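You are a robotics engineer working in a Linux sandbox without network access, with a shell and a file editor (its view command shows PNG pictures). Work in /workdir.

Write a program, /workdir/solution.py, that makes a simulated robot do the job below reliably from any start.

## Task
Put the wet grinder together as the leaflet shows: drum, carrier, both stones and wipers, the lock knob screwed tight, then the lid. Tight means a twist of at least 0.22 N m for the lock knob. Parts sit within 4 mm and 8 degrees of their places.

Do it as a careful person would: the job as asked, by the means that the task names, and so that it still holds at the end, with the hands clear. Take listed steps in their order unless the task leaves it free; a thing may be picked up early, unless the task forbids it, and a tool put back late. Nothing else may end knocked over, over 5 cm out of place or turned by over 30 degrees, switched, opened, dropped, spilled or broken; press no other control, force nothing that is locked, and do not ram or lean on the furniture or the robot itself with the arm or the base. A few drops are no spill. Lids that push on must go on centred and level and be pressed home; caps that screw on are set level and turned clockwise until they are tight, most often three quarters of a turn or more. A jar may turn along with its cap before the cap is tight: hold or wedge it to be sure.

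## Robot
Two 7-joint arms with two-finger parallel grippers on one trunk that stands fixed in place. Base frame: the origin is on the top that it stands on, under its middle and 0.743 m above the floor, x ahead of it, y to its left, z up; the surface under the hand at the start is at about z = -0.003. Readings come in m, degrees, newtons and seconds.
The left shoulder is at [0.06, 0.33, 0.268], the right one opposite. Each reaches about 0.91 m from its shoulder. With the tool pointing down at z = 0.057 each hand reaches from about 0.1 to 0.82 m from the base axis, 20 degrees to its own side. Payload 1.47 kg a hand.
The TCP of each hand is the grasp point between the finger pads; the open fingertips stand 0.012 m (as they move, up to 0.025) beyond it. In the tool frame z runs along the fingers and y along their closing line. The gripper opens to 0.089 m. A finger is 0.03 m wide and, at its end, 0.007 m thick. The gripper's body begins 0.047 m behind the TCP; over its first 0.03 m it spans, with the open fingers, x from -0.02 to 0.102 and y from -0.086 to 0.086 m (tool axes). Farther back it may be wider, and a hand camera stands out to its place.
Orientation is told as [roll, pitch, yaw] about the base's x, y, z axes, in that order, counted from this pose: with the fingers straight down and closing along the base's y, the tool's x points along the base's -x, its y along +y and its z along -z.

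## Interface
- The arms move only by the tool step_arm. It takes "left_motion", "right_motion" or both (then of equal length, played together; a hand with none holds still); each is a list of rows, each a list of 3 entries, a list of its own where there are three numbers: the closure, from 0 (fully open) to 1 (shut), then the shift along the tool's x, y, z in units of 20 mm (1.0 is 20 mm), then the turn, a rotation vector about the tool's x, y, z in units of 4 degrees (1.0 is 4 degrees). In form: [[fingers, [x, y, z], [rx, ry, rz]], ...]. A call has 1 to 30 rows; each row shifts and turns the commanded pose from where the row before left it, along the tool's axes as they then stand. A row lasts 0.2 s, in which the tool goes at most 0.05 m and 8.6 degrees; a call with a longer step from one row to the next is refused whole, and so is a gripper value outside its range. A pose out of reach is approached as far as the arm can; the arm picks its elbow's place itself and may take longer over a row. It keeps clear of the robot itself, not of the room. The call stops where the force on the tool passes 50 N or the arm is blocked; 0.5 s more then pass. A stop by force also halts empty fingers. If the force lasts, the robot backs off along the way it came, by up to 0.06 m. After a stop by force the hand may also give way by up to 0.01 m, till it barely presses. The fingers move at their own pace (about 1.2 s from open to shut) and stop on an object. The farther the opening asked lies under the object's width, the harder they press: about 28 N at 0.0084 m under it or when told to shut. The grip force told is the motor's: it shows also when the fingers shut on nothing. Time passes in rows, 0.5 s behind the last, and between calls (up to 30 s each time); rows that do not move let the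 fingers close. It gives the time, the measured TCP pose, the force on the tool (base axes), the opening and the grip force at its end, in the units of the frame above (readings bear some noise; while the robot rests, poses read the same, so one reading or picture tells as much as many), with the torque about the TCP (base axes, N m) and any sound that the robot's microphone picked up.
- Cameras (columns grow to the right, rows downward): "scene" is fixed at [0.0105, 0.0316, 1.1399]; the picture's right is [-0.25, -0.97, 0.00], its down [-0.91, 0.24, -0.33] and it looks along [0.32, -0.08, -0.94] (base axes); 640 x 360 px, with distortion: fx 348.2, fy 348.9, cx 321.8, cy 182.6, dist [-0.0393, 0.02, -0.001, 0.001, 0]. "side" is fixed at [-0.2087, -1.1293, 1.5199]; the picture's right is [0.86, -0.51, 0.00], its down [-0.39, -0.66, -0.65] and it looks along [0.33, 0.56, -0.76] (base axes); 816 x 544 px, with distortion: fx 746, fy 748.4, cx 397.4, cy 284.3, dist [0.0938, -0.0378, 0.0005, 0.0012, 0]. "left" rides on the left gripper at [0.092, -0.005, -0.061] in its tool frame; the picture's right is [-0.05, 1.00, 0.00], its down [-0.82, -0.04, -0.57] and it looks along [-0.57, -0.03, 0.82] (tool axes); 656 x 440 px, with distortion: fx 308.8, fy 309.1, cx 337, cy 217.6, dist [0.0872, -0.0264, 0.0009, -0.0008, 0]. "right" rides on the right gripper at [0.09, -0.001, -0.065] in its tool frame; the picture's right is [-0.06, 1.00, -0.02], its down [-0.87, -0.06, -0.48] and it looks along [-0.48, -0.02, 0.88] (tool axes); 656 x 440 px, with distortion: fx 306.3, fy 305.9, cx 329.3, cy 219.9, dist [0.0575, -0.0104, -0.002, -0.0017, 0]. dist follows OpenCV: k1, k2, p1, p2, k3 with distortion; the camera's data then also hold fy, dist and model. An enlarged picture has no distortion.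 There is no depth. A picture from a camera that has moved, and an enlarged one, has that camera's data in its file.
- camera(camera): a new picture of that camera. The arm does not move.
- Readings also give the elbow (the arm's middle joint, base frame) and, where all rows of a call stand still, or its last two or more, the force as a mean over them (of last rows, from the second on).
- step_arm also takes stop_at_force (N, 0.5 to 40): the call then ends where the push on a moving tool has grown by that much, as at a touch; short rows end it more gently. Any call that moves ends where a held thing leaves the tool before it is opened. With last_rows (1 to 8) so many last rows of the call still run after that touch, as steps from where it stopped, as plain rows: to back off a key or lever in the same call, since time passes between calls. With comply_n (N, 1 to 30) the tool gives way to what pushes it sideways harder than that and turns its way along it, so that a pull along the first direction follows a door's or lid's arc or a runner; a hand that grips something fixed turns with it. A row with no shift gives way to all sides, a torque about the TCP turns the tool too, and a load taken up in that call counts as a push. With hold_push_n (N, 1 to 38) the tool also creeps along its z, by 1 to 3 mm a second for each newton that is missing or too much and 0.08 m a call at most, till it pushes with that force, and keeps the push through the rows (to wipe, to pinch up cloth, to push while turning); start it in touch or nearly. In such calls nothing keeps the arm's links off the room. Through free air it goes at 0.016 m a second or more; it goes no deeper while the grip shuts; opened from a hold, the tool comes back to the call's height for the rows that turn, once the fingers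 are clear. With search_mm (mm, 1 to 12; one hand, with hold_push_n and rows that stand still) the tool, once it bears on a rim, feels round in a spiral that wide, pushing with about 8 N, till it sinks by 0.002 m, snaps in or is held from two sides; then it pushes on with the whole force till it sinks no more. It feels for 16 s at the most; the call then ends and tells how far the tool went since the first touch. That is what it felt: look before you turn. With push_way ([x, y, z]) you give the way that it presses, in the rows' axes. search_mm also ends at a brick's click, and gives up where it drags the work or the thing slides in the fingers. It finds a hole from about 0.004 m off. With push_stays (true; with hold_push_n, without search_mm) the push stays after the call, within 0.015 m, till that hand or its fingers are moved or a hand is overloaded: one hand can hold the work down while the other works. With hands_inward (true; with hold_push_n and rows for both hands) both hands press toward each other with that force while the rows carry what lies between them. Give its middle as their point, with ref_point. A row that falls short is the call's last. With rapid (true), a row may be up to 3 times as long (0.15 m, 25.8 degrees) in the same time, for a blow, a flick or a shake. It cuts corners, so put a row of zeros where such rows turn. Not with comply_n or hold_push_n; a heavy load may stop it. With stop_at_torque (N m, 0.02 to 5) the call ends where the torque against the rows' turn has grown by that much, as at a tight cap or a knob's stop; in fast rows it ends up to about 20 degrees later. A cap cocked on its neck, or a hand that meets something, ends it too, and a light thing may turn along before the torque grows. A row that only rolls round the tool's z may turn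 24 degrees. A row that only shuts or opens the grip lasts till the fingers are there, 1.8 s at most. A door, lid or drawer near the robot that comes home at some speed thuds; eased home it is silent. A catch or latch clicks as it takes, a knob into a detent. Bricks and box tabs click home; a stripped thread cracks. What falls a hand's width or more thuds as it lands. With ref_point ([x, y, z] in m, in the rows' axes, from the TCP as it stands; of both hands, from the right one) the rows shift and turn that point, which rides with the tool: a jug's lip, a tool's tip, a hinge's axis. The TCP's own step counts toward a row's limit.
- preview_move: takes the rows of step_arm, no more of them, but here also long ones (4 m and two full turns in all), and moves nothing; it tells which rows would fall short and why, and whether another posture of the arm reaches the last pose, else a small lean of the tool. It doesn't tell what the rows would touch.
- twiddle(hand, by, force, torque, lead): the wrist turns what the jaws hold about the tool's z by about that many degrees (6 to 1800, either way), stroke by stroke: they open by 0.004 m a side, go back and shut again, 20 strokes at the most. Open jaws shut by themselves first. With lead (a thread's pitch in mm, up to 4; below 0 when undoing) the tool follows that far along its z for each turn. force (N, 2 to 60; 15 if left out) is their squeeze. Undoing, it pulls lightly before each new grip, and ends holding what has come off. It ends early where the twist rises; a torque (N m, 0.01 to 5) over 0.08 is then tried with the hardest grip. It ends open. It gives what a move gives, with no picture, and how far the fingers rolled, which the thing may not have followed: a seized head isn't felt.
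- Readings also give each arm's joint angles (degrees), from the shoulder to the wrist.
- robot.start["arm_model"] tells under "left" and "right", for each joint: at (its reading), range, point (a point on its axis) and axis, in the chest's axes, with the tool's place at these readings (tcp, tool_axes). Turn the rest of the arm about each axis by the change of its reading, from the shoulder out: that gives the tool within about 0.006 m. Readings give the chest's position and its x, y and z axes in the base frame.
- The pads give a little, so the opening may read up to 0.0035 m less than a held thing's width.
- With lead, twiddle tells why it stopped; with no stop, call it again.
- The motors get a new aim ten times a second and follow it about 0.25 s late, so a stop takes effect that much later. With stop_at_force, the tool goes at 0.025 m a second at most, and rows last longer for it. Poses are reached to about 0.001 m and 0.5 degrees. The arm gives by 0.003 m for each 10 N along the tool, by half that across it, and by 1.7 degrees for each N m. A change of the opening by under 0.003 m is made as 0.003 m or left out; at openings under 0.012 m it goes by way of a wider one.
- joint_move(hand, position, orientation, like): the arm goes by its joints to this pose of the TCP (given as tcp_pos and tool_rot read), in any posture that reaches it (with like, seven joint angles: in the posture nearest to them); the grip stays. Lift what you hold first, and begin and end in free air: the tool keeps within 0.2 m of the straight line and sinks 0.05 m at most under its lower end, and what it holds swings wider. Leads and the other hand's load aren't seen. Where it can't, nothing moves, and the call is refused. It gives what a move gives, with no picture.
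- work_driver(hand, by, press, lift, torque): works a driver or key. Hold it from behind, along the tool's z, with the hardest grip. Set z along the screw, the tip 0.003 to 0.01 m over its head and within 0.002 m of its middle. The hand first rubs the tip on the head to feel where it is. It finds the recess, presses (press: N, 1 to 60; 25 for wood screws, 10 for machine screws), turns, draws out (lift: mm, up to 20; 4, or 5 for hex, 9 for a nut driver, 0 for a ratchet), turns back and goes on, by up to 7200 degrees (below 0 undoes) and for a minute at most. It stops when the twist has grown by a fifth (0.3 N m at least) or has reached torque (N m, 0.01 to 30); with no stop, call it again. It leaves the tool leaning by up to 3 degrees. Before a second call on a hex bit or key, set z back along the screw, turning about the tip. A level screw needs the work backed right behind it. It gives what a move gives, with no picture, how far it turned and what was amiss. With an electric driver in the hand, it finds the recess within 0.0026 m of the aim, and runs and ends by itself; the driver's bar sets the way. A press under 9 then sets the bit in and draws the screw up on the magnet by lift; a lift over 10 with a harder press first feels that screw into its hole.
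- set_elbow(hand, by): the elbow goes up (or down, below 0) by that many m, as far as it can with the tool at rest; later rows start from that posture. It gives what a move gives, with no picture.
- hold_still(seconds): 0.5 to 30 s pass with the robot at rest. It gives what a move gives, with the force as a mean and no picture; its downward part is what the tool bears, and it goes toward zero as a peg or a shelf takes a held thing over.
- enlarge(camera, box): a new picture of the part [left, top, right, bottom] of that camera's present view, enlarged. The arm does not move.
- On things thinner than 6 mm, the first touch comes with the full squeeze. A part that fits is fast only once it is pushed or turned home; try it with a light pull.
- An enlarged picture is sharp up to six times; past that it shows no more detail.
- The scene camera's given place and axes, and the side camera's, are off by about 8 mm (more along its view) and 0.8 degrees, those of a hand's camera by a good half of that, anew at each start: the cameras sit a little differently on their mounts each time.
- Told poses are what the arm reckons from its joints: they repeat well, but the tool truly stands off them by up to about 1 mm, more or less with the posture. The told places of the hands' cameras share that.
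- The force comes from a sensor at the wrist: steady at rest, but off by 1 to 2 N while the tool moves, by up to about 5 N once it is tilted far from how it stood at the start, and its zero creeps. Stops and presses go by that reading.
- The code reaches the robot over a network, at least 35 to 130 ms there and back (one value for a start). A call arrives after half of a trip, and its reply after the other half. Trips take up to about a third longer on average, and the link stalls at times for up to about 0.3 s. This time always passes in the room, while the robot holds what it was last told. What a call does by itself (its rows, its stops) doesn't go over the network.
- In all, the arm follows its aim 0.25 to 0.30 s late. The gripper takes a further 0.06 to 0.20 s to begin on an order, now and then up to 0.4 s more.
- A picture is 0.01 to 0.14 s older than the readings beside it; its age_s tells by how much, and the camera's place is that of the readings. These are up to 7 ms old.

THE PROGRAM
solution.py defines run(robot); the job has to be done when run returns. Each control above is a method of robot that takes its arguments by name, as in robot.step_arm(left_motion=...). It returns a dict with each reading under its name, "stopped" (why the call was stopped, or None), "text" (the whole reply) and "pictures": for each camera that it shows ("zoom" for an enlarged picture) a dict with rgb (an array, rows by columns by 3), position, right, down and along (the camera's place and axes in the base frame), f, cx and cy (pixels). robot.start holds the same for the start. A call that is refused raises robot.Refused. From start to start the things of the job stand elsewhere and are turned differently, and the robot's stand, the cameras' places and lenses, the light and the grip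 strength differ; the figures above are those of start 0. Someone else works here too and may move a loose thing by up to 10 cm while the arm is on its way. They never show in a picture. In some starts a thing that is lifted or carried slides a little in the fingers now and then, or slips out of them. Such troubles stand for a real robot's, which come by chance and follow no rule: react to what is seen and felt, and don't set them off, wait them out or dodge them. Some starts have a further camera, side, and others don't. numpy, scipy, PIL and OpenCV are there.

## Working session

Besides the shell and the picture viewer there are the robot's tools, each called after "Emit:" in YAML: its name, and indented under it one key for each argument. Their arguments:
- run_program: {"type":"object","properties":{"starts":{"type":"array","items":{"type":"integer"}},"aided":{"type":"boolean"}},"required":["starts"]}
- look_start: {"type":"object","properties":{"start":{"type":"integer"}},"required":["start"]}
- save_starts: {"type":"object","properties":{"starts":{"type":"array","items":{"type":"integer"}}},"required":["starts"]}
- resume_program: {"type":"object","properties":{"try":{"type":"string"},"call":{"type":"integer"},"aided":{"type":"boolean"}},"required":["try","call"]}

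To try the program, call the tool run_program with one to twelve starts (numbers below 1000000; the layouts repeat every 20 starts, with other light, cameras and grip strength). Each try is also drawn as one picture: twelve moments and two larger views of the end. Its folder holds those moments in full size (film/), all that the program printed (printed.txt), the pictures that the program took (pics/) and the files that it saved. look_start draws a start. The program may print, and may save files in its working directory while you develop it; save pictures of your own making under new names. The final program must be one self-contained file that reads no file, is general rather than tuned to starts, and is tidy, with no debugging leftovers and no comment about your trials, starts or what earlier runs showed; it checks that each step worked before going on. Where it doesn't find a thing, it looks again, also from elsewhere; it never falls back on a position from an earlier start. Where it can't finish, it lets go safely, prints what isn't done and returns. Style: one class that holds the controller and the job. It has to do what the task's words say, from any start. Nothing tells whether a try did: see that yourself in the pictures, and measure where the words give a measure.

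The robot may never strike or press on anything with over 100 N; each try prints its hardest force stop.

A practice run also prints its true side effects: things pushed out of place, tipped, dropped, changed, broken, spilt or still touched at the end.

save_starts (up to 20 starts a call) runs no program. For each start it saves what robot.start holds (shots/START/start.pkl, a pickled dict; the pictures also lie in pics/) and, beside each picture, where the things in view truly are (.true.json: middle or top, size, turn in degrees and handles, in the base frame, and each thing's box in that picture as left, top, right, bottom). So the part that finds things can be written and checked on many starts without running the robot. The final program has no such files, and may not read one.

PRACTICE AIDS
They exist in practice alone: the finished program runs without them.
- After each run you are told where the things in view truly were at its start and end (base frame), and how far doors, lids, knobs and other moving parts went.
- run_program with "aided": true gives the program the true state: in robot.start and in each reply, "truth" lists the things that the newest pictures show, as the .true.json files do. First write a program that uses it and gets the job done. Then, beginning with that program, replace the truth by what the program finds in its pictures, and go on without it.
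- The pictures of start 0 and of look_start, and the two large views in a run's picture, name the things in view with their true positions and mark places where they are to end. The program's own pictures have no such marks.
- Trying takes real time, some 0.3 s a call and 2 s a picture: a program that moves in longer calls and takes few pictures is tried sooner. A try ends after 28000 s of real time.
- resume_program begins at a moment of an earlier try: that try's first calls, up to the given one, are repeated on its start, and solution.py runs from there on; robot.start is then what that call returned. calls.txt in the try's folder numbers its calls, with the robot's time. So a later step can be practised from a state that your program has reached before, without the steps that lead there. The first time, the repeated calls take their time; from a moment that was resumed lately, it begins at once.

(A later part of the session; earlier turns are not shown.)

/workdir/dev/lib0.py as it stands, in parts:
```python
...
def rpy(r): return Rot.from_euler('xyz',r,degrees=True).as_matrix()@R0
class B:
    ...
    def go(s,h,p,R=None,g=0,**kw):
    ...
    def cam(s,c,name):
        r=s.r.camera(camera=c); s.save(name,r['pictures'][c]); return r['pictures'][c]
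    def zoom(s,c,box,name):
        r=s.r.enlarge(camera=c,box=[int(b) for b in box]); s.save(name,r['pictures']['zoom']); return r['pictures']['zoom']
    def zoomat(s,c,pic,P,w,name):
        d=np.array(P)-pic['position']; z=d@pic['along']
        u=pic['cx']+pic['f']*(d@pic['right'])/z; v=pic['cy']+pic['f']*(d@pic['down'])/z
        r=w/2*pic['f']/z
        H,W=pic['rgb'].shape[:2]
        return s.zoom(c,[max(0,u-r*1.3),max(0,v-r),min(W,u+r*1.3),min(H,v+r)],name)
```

View /workdir/runs/002_start0/film.png

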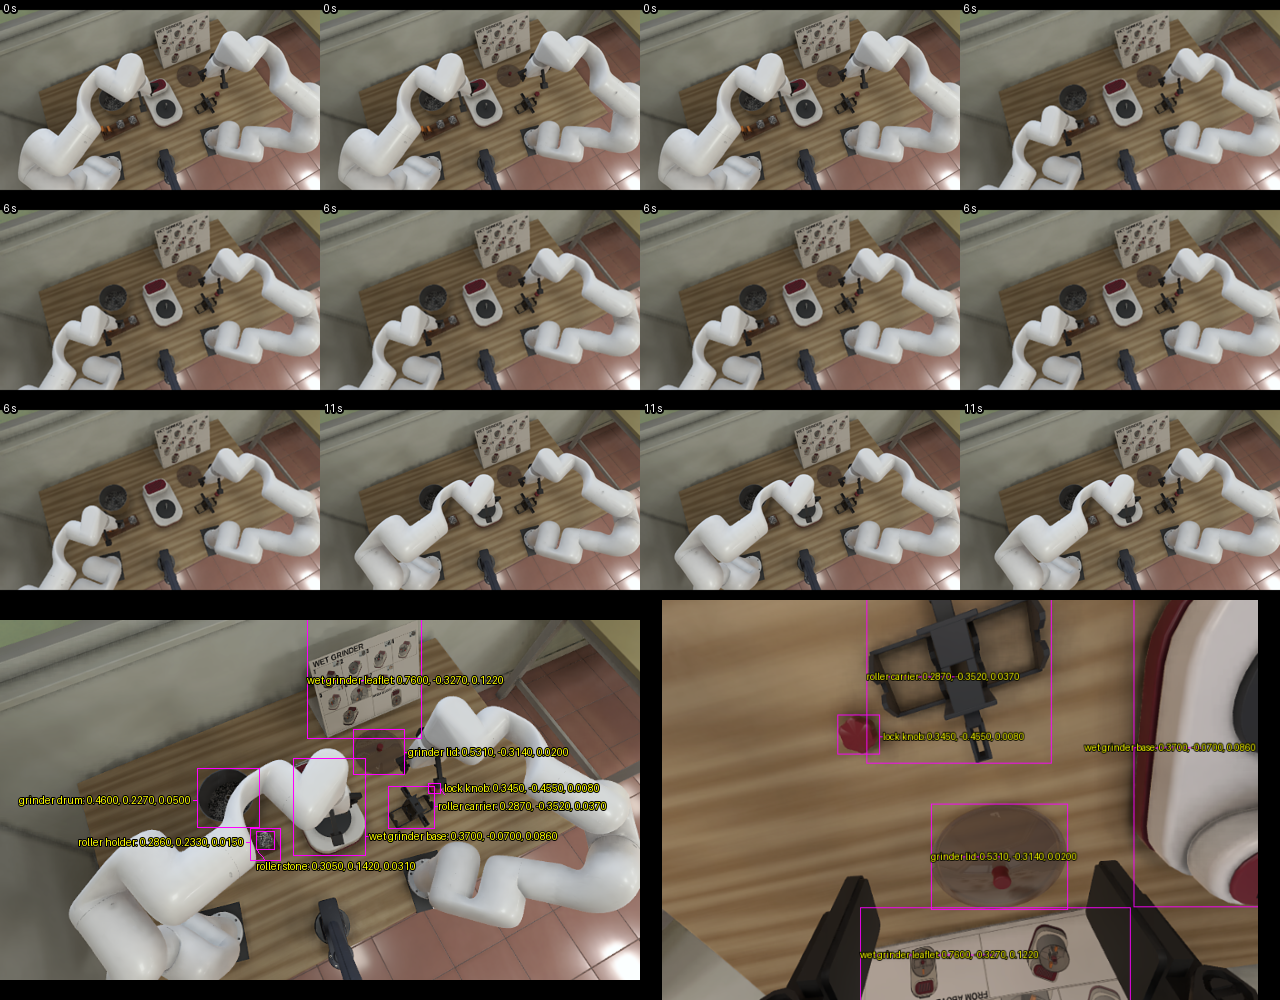

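```bash
cd /workdir; cat > dev/mont.py <<'E'
import sys,cv2,numpy as np
# usage: mont.py out cols scale [r] files...
out=sys.argv[1];cols=int(sys.argv[2]);sc=float(sys.argv[3]);fs=sys.argv[4:]
rot=False
if fs[0]=='r': rot=True;fs=fs[1:]
ims=[]
for f in fs:
    im=cv2.imread(f)
    if rot: im=im[::-1,::-1].copy()
    im=cv2.resize(im,None,fx=sc,fy=sc,interpolation=cv2.INTER_AREA if sc<1 else cv2.INTER_CUBIC)
    cv2.putText(im,'/'.join(f.split('/')[-3:])[-40:],(3,12),0,0.4,(0,255,255),1)
    ims.append(im)
h=max(i.shape[0] for i in ims);w=max(i.shape[1] for i in ims)
rows=(len(ims)+cols-1)//cols
W=np.zeros((rows*h,cols*w,3),np.uint8)
for k,i in enumerate(ims): W[(k//cols)*h:(k//cols)*h+i.shape[0],(k%cols)*w:(k%cols)*w+i.shape[1]]=i
cv2.imwrite(out,W)
E
d=runs/002_start0; python3 dev/mont.py dev/m.png 2 1 r $d/a0.png $d/a1.png $d/b1.png $d/b2.png $d/b3.png $d/c0.png;  python3 dev/mont.py dev/m2.png 2 1 r $d/c1.png $d/c2.png $d/c3.png $d/d0.png $d/d1.png $d/d2.png
```

```text
(no output)
```

View /workdir/dev/m.png

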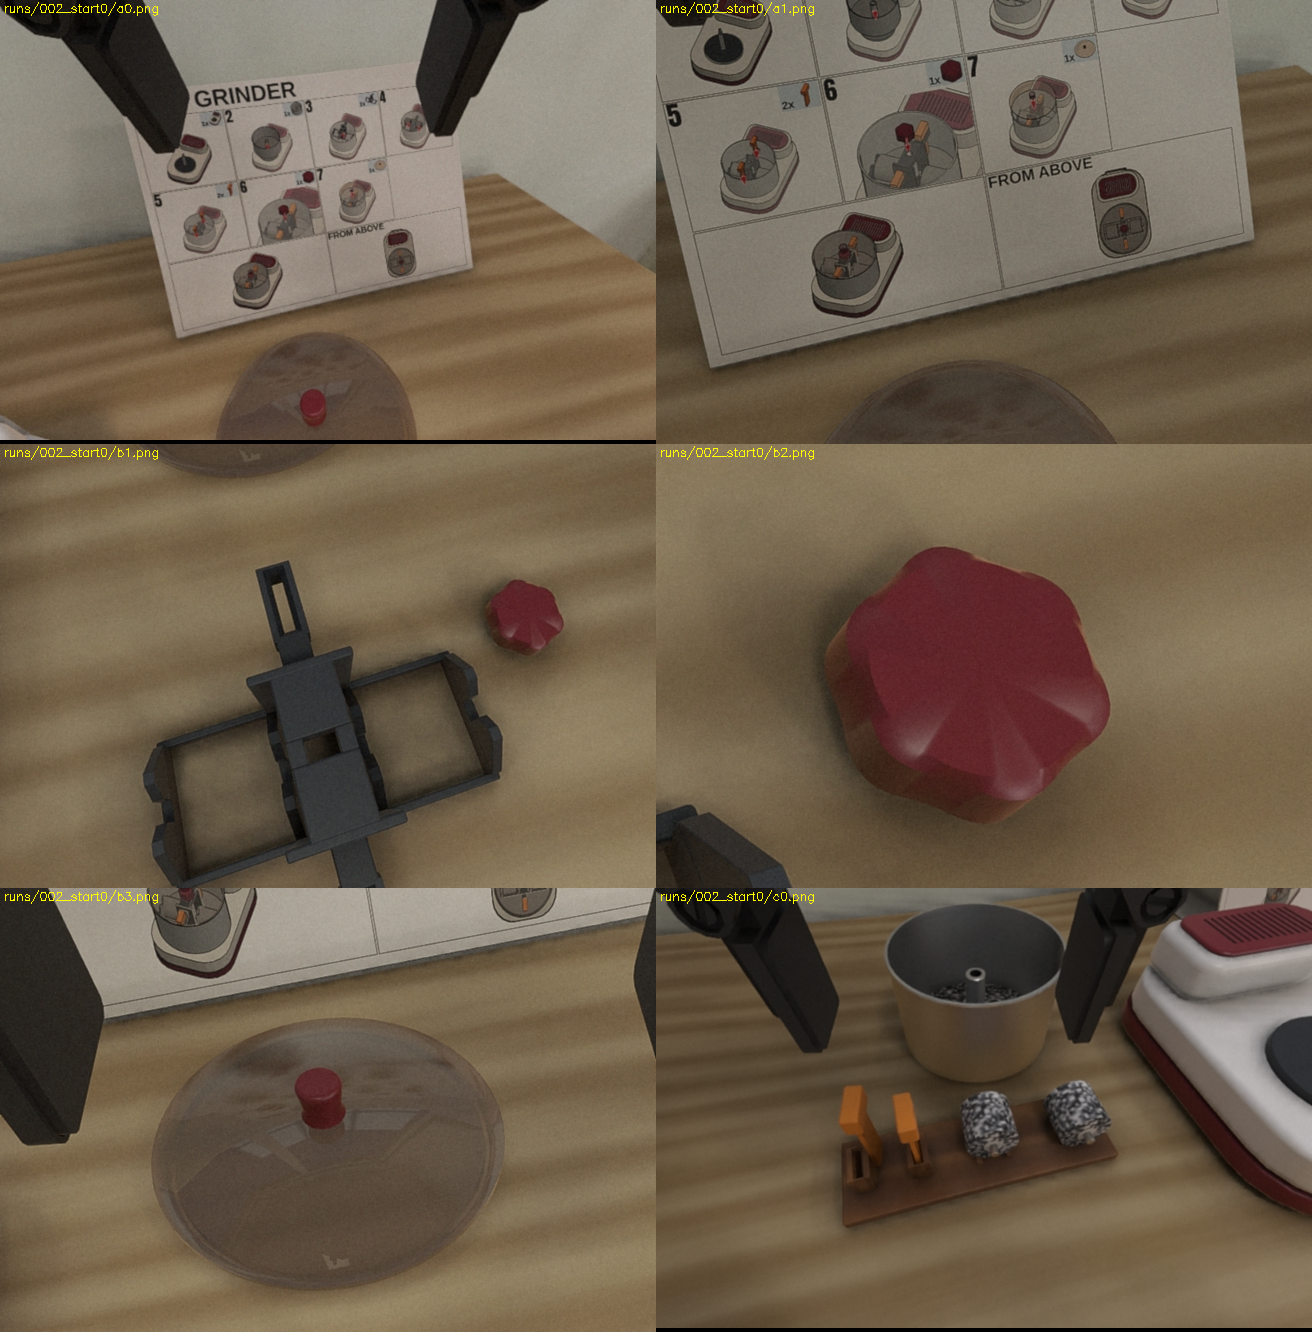

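View /workdir/dev/m2.png

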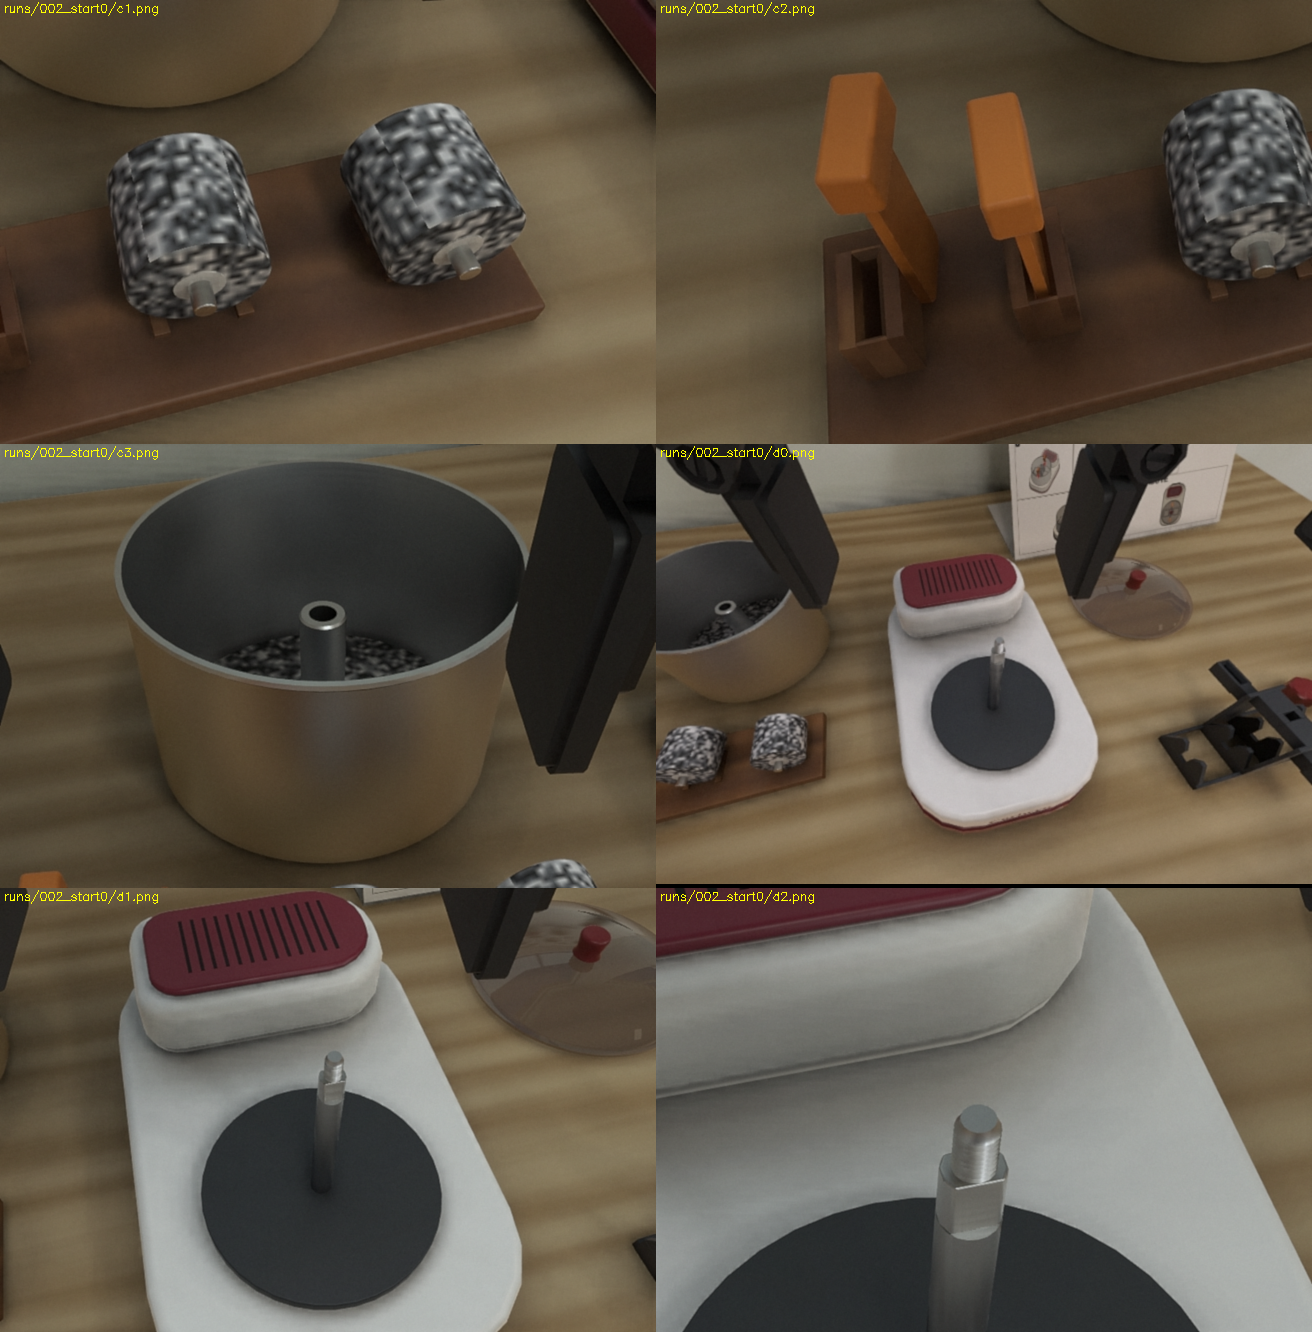

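```bash
cd /workdir; cat >> dev/lib0.py <<'E'
    def lookpose(s,h,P,dist,pitch,yaw):
        R=rpy([0,pitch,yaw])
        pic=s.r.start['pictures'][h]; p0=np.array(s.r.start[h+'_tcp_pos']);Ra=rpy(s.r.start[h+'_tool_rot'])
        c=Ra.T@(pic['position']-p0); a=Ra.T@pic['along']
        a=Rot.from_euler('y',10,degrees=True).as_matrix()@a
        return np.array(P)-R@(a*dist+c),R
E
cat dev/lib0.py > solution.py; cat >> solution.py <<'E'
def run(robot):
    b=B(robot)
    b.go('right',[0.52,-0.33,0.30],rpy([0,-25,0]))
    p=b.cam('right','a0')
    for i,(u,v) in enumerate([(190,160),(270,145),(345,135),(420,125),(205,225),(288,210),(355,195),(257,280),(400,252)]):
        u=656-u;v=440-v
        b.zoom('right',[u-55,v-40,u+55,v+40],'l%d'%i)
    b.go('right',[0.3,-0.35,0.30],rpy([0,0,0]))
    C=[0.287,-0.352,0.04]
    for i,(d,pi,ya) in enumerate([(0.3,25,13),(0.3,-10,13),(0.27,-15,103),(0.27,25,103),(0.27,-15,58),(0.27,-35,103)]):
        b.go('right',*b.lookpose('right',C,d,pi,ya))
        p=b.cam('right','b%d'%i)
        b.zoomat('right',p,C,0.15,'bz%d'%i)
        b.zoomat('right',p,[0.287,-0.352,0.06],0.07,'bzz%d'%i)
    b.go('right',[0.3,-0.45,0.30],rpy([0,0,0]))
    b.go('left',[0.3,0.2,0.30],rpy([0,0,0]))
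    C=[0.28,0.3,0.05]
    for i,(d,pi,ya) in enumerate([(0.25,25,0),(0.25,-25,-80),(0.25,-10,-40)]):
        b.go('left',*b.lookpose('left',C,d,pi,ya))
        p=b.cam('left','c%d'%i)
        b.zoomat('left',p,C,0.11,'cz%d'%i)
        b.zoomat('left',p,[0.3,0.18,0.03],0.12,'czz%d'%i)
    b.go('left',[0.3,0.2,0.30],rpy([0,0,0]))
    C=[0.46,0.227,0.06]
    b.go('left',*b.lookpose('left',C,0.3,25,0))
    p=b.cam('left','e0')
    b.zoomat('left',p,C,0.22,'ez0')
    b.go('left',[0.3,0.1,0.33],rpy([0,0,0]))
    C=[0.325,-0.078,0.16]
    for i,(d,pi,ya) in enumerate([(0.22,25,0),(0.22,-25,-80),(0.22,-10,-35)]):
        b.go('left',*b.lookpose('left',C,d,pi,ya))
        p=b.cam('left','d%d'%i)
        b.zoomat('left',p,C,0.05,'dz%d'%i)
        b.zoomat('left',p,[0.325,-0.078,0.11],0.16,'dzz%d'%i)
E
```

```text
(no output)
```

Emit:
run_program:
  starts: [0]
  aided: true

```text
start 0: the program ran to its end; ended at 40 s after 67 calls; force stops 0; side effects: none; picture: runs/003_start0/film.png
truly, at the start (base frame, m): wet grinder base middle [0.37, -0.07, 0.086], turned -80.0 degrees; grinder drum middle [0.46, 0.227, 0.05], turned -60.0 degrees; roller carrier middle [0.287, -0.352, 0.037], turned -77.0 degrees; roller stone middle [0.297, 0.224, 0.031], turned -173.0 degrees; roller stone middle [0.305, 0.142, 0.031], turned -168.0 degrees; batter wiper middle [0.283, 0.325, 0.05], turned 93.0 degrees; batter wiper middle [0.275, 0.287, 0.05], turned 102.0 degrees; grinder lid middle [0.531, -0.314, 0.02], turned -95.0 degrees; lock knob middle [0.345, -0.455, 0.008], turned -54.0 degrees; roller holder middle [0.286, 0.233, 0.015], turned -78.0 degrees
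truly, at the end (base frame, m): wet grinder base middle [0.37, -0.07, 0.086], turned -80.0 degrees; grinder drum middle [0.46, 0.227, 0.05], turned -60.0 degrees; roller carrier middle [0.287, -0.352, 0.037], turned -77.0 degrees; roller stone middle [0.297, 0.224, 0.031], turned -173.0 degrees; roller stone middle [0.305, 0.142, 0.031], turned -168.0 degrees; batter wiper middle [0.283, 0.325, 0.05], turned 93.0 degrees; batter wiper middle [0.275, 0.287, 0.05], turned 102.0 degrees; grinder lid middle [0.531, -0.314, 0.02], turned -95.0 degrees; lock knob middle [0.345, -0.455, 0.008], turned -54.0 degrees; roller holder middle [0.286, 0.233, 0.015], turned -78.0 degrees
right go [ 0.52 -0.33  0.3 ] -> [0.5195, -0.3297, 0.3002] [0.1, -24.5, -0.1] None []
right go [ 0.3  -0.35  0.3 ] -> [0.3004, -0.3503, 0.2979] [0.1, -0.9, -0.2] None []
right go [ 0.37  -0.327  0.242] -> [0.37, -0.3279, 0.2406] [0.2, 25.6, 13.5] None []
right go [ 0.242 -0.357  0.255] -> [0.2415, -0.3561, 0.2541] [-0.3, -10.1, 12.9] None []
right go [ 0.293 -0.398  0.225] -> [0.2661, -0.3737, 0.243] [0.9, -12.2, 53.7] None []
right go [ 0.264 -0.272  0.212] -> [0.2633, -0.2717, 0.2121] [0.1, 25.4, 102.8] None []
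right go [ 0.258 -0.389  0.225] -> [0.2604, -0.3409, 0.2196] [-3.6, 1.1, 76.3] None []
right go [ 0.306 -0.457  0.198] -> [0.2605, -0.3407, 0.2195] [-3.6, 1.3, 76.3] None []
right go [ 0.3  -0.45  0.3 ] -> [0.2997, -0.4506, 0.3009] [0.2, -0.1, -0.3] None []
left go [0.3 0.2 0.3] -> [0.2997, 0.2005, 0.2998] [0.0, 0.0, 0.0] None []
left go [0.34  0.312 0.206] -> [0.3404, 0.3118, 0.206] [-0.2, 25.2, -0.2] None []
left go [0.277 0.382 0.196] -> [0.2977, 0.3584, 0.1992] [-8.1, -9.0, -52.9] None []
left go [0.256 0.335 0.212] -> [0.2554, 0.3355, 0.2125] [0.1, -10.0, -39.9] None []
left go [0.3 0.2 0.3] -> [0.2998, 0.1993, 0.2994] [0.1, -0.1, 0.0] None []
left go [0.52  0.24  0.266] -> [0.5201, 0.2401, 0.2669] [-0.2, 25.3, -0.3] None []
left go [0.3  0.1  0.33] -> [0.2995, 0.0995, 0.3283] [0.0, -0.5, 0.1] None []
left go [ 0.384 -0.067  0.286] -> [0.3853, -0.0675, 0.2855] [0.0, 25.1, 0.0] None []
left go [ 0.325 -0.018  0.287] -> [0.3245, -0.0186, 0.2887] [0.2, -25.1, -80.1] None []
left go [ 0.311 -0.056  0.297] -> [0.3123, -0.0552, 0.2964] [0.0, -9.6, -34.7] None []
```

```bash
cd /workdir; d=runs/003_start0; python3 dev/mont.py dev/m.png 3 0.9 r $d/l?.png;  python3 dev/mont.py dev/m2.png 3 1 r $d/bz?.png $d/bzz[0-4].png; python3 dev/mont.py dev/m3.png 3 1 r $d/cz?.png $d/czz?.png $d/dz?.png $d/ez0.png $d/dzz[12].png
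```

```text
(no output)
```

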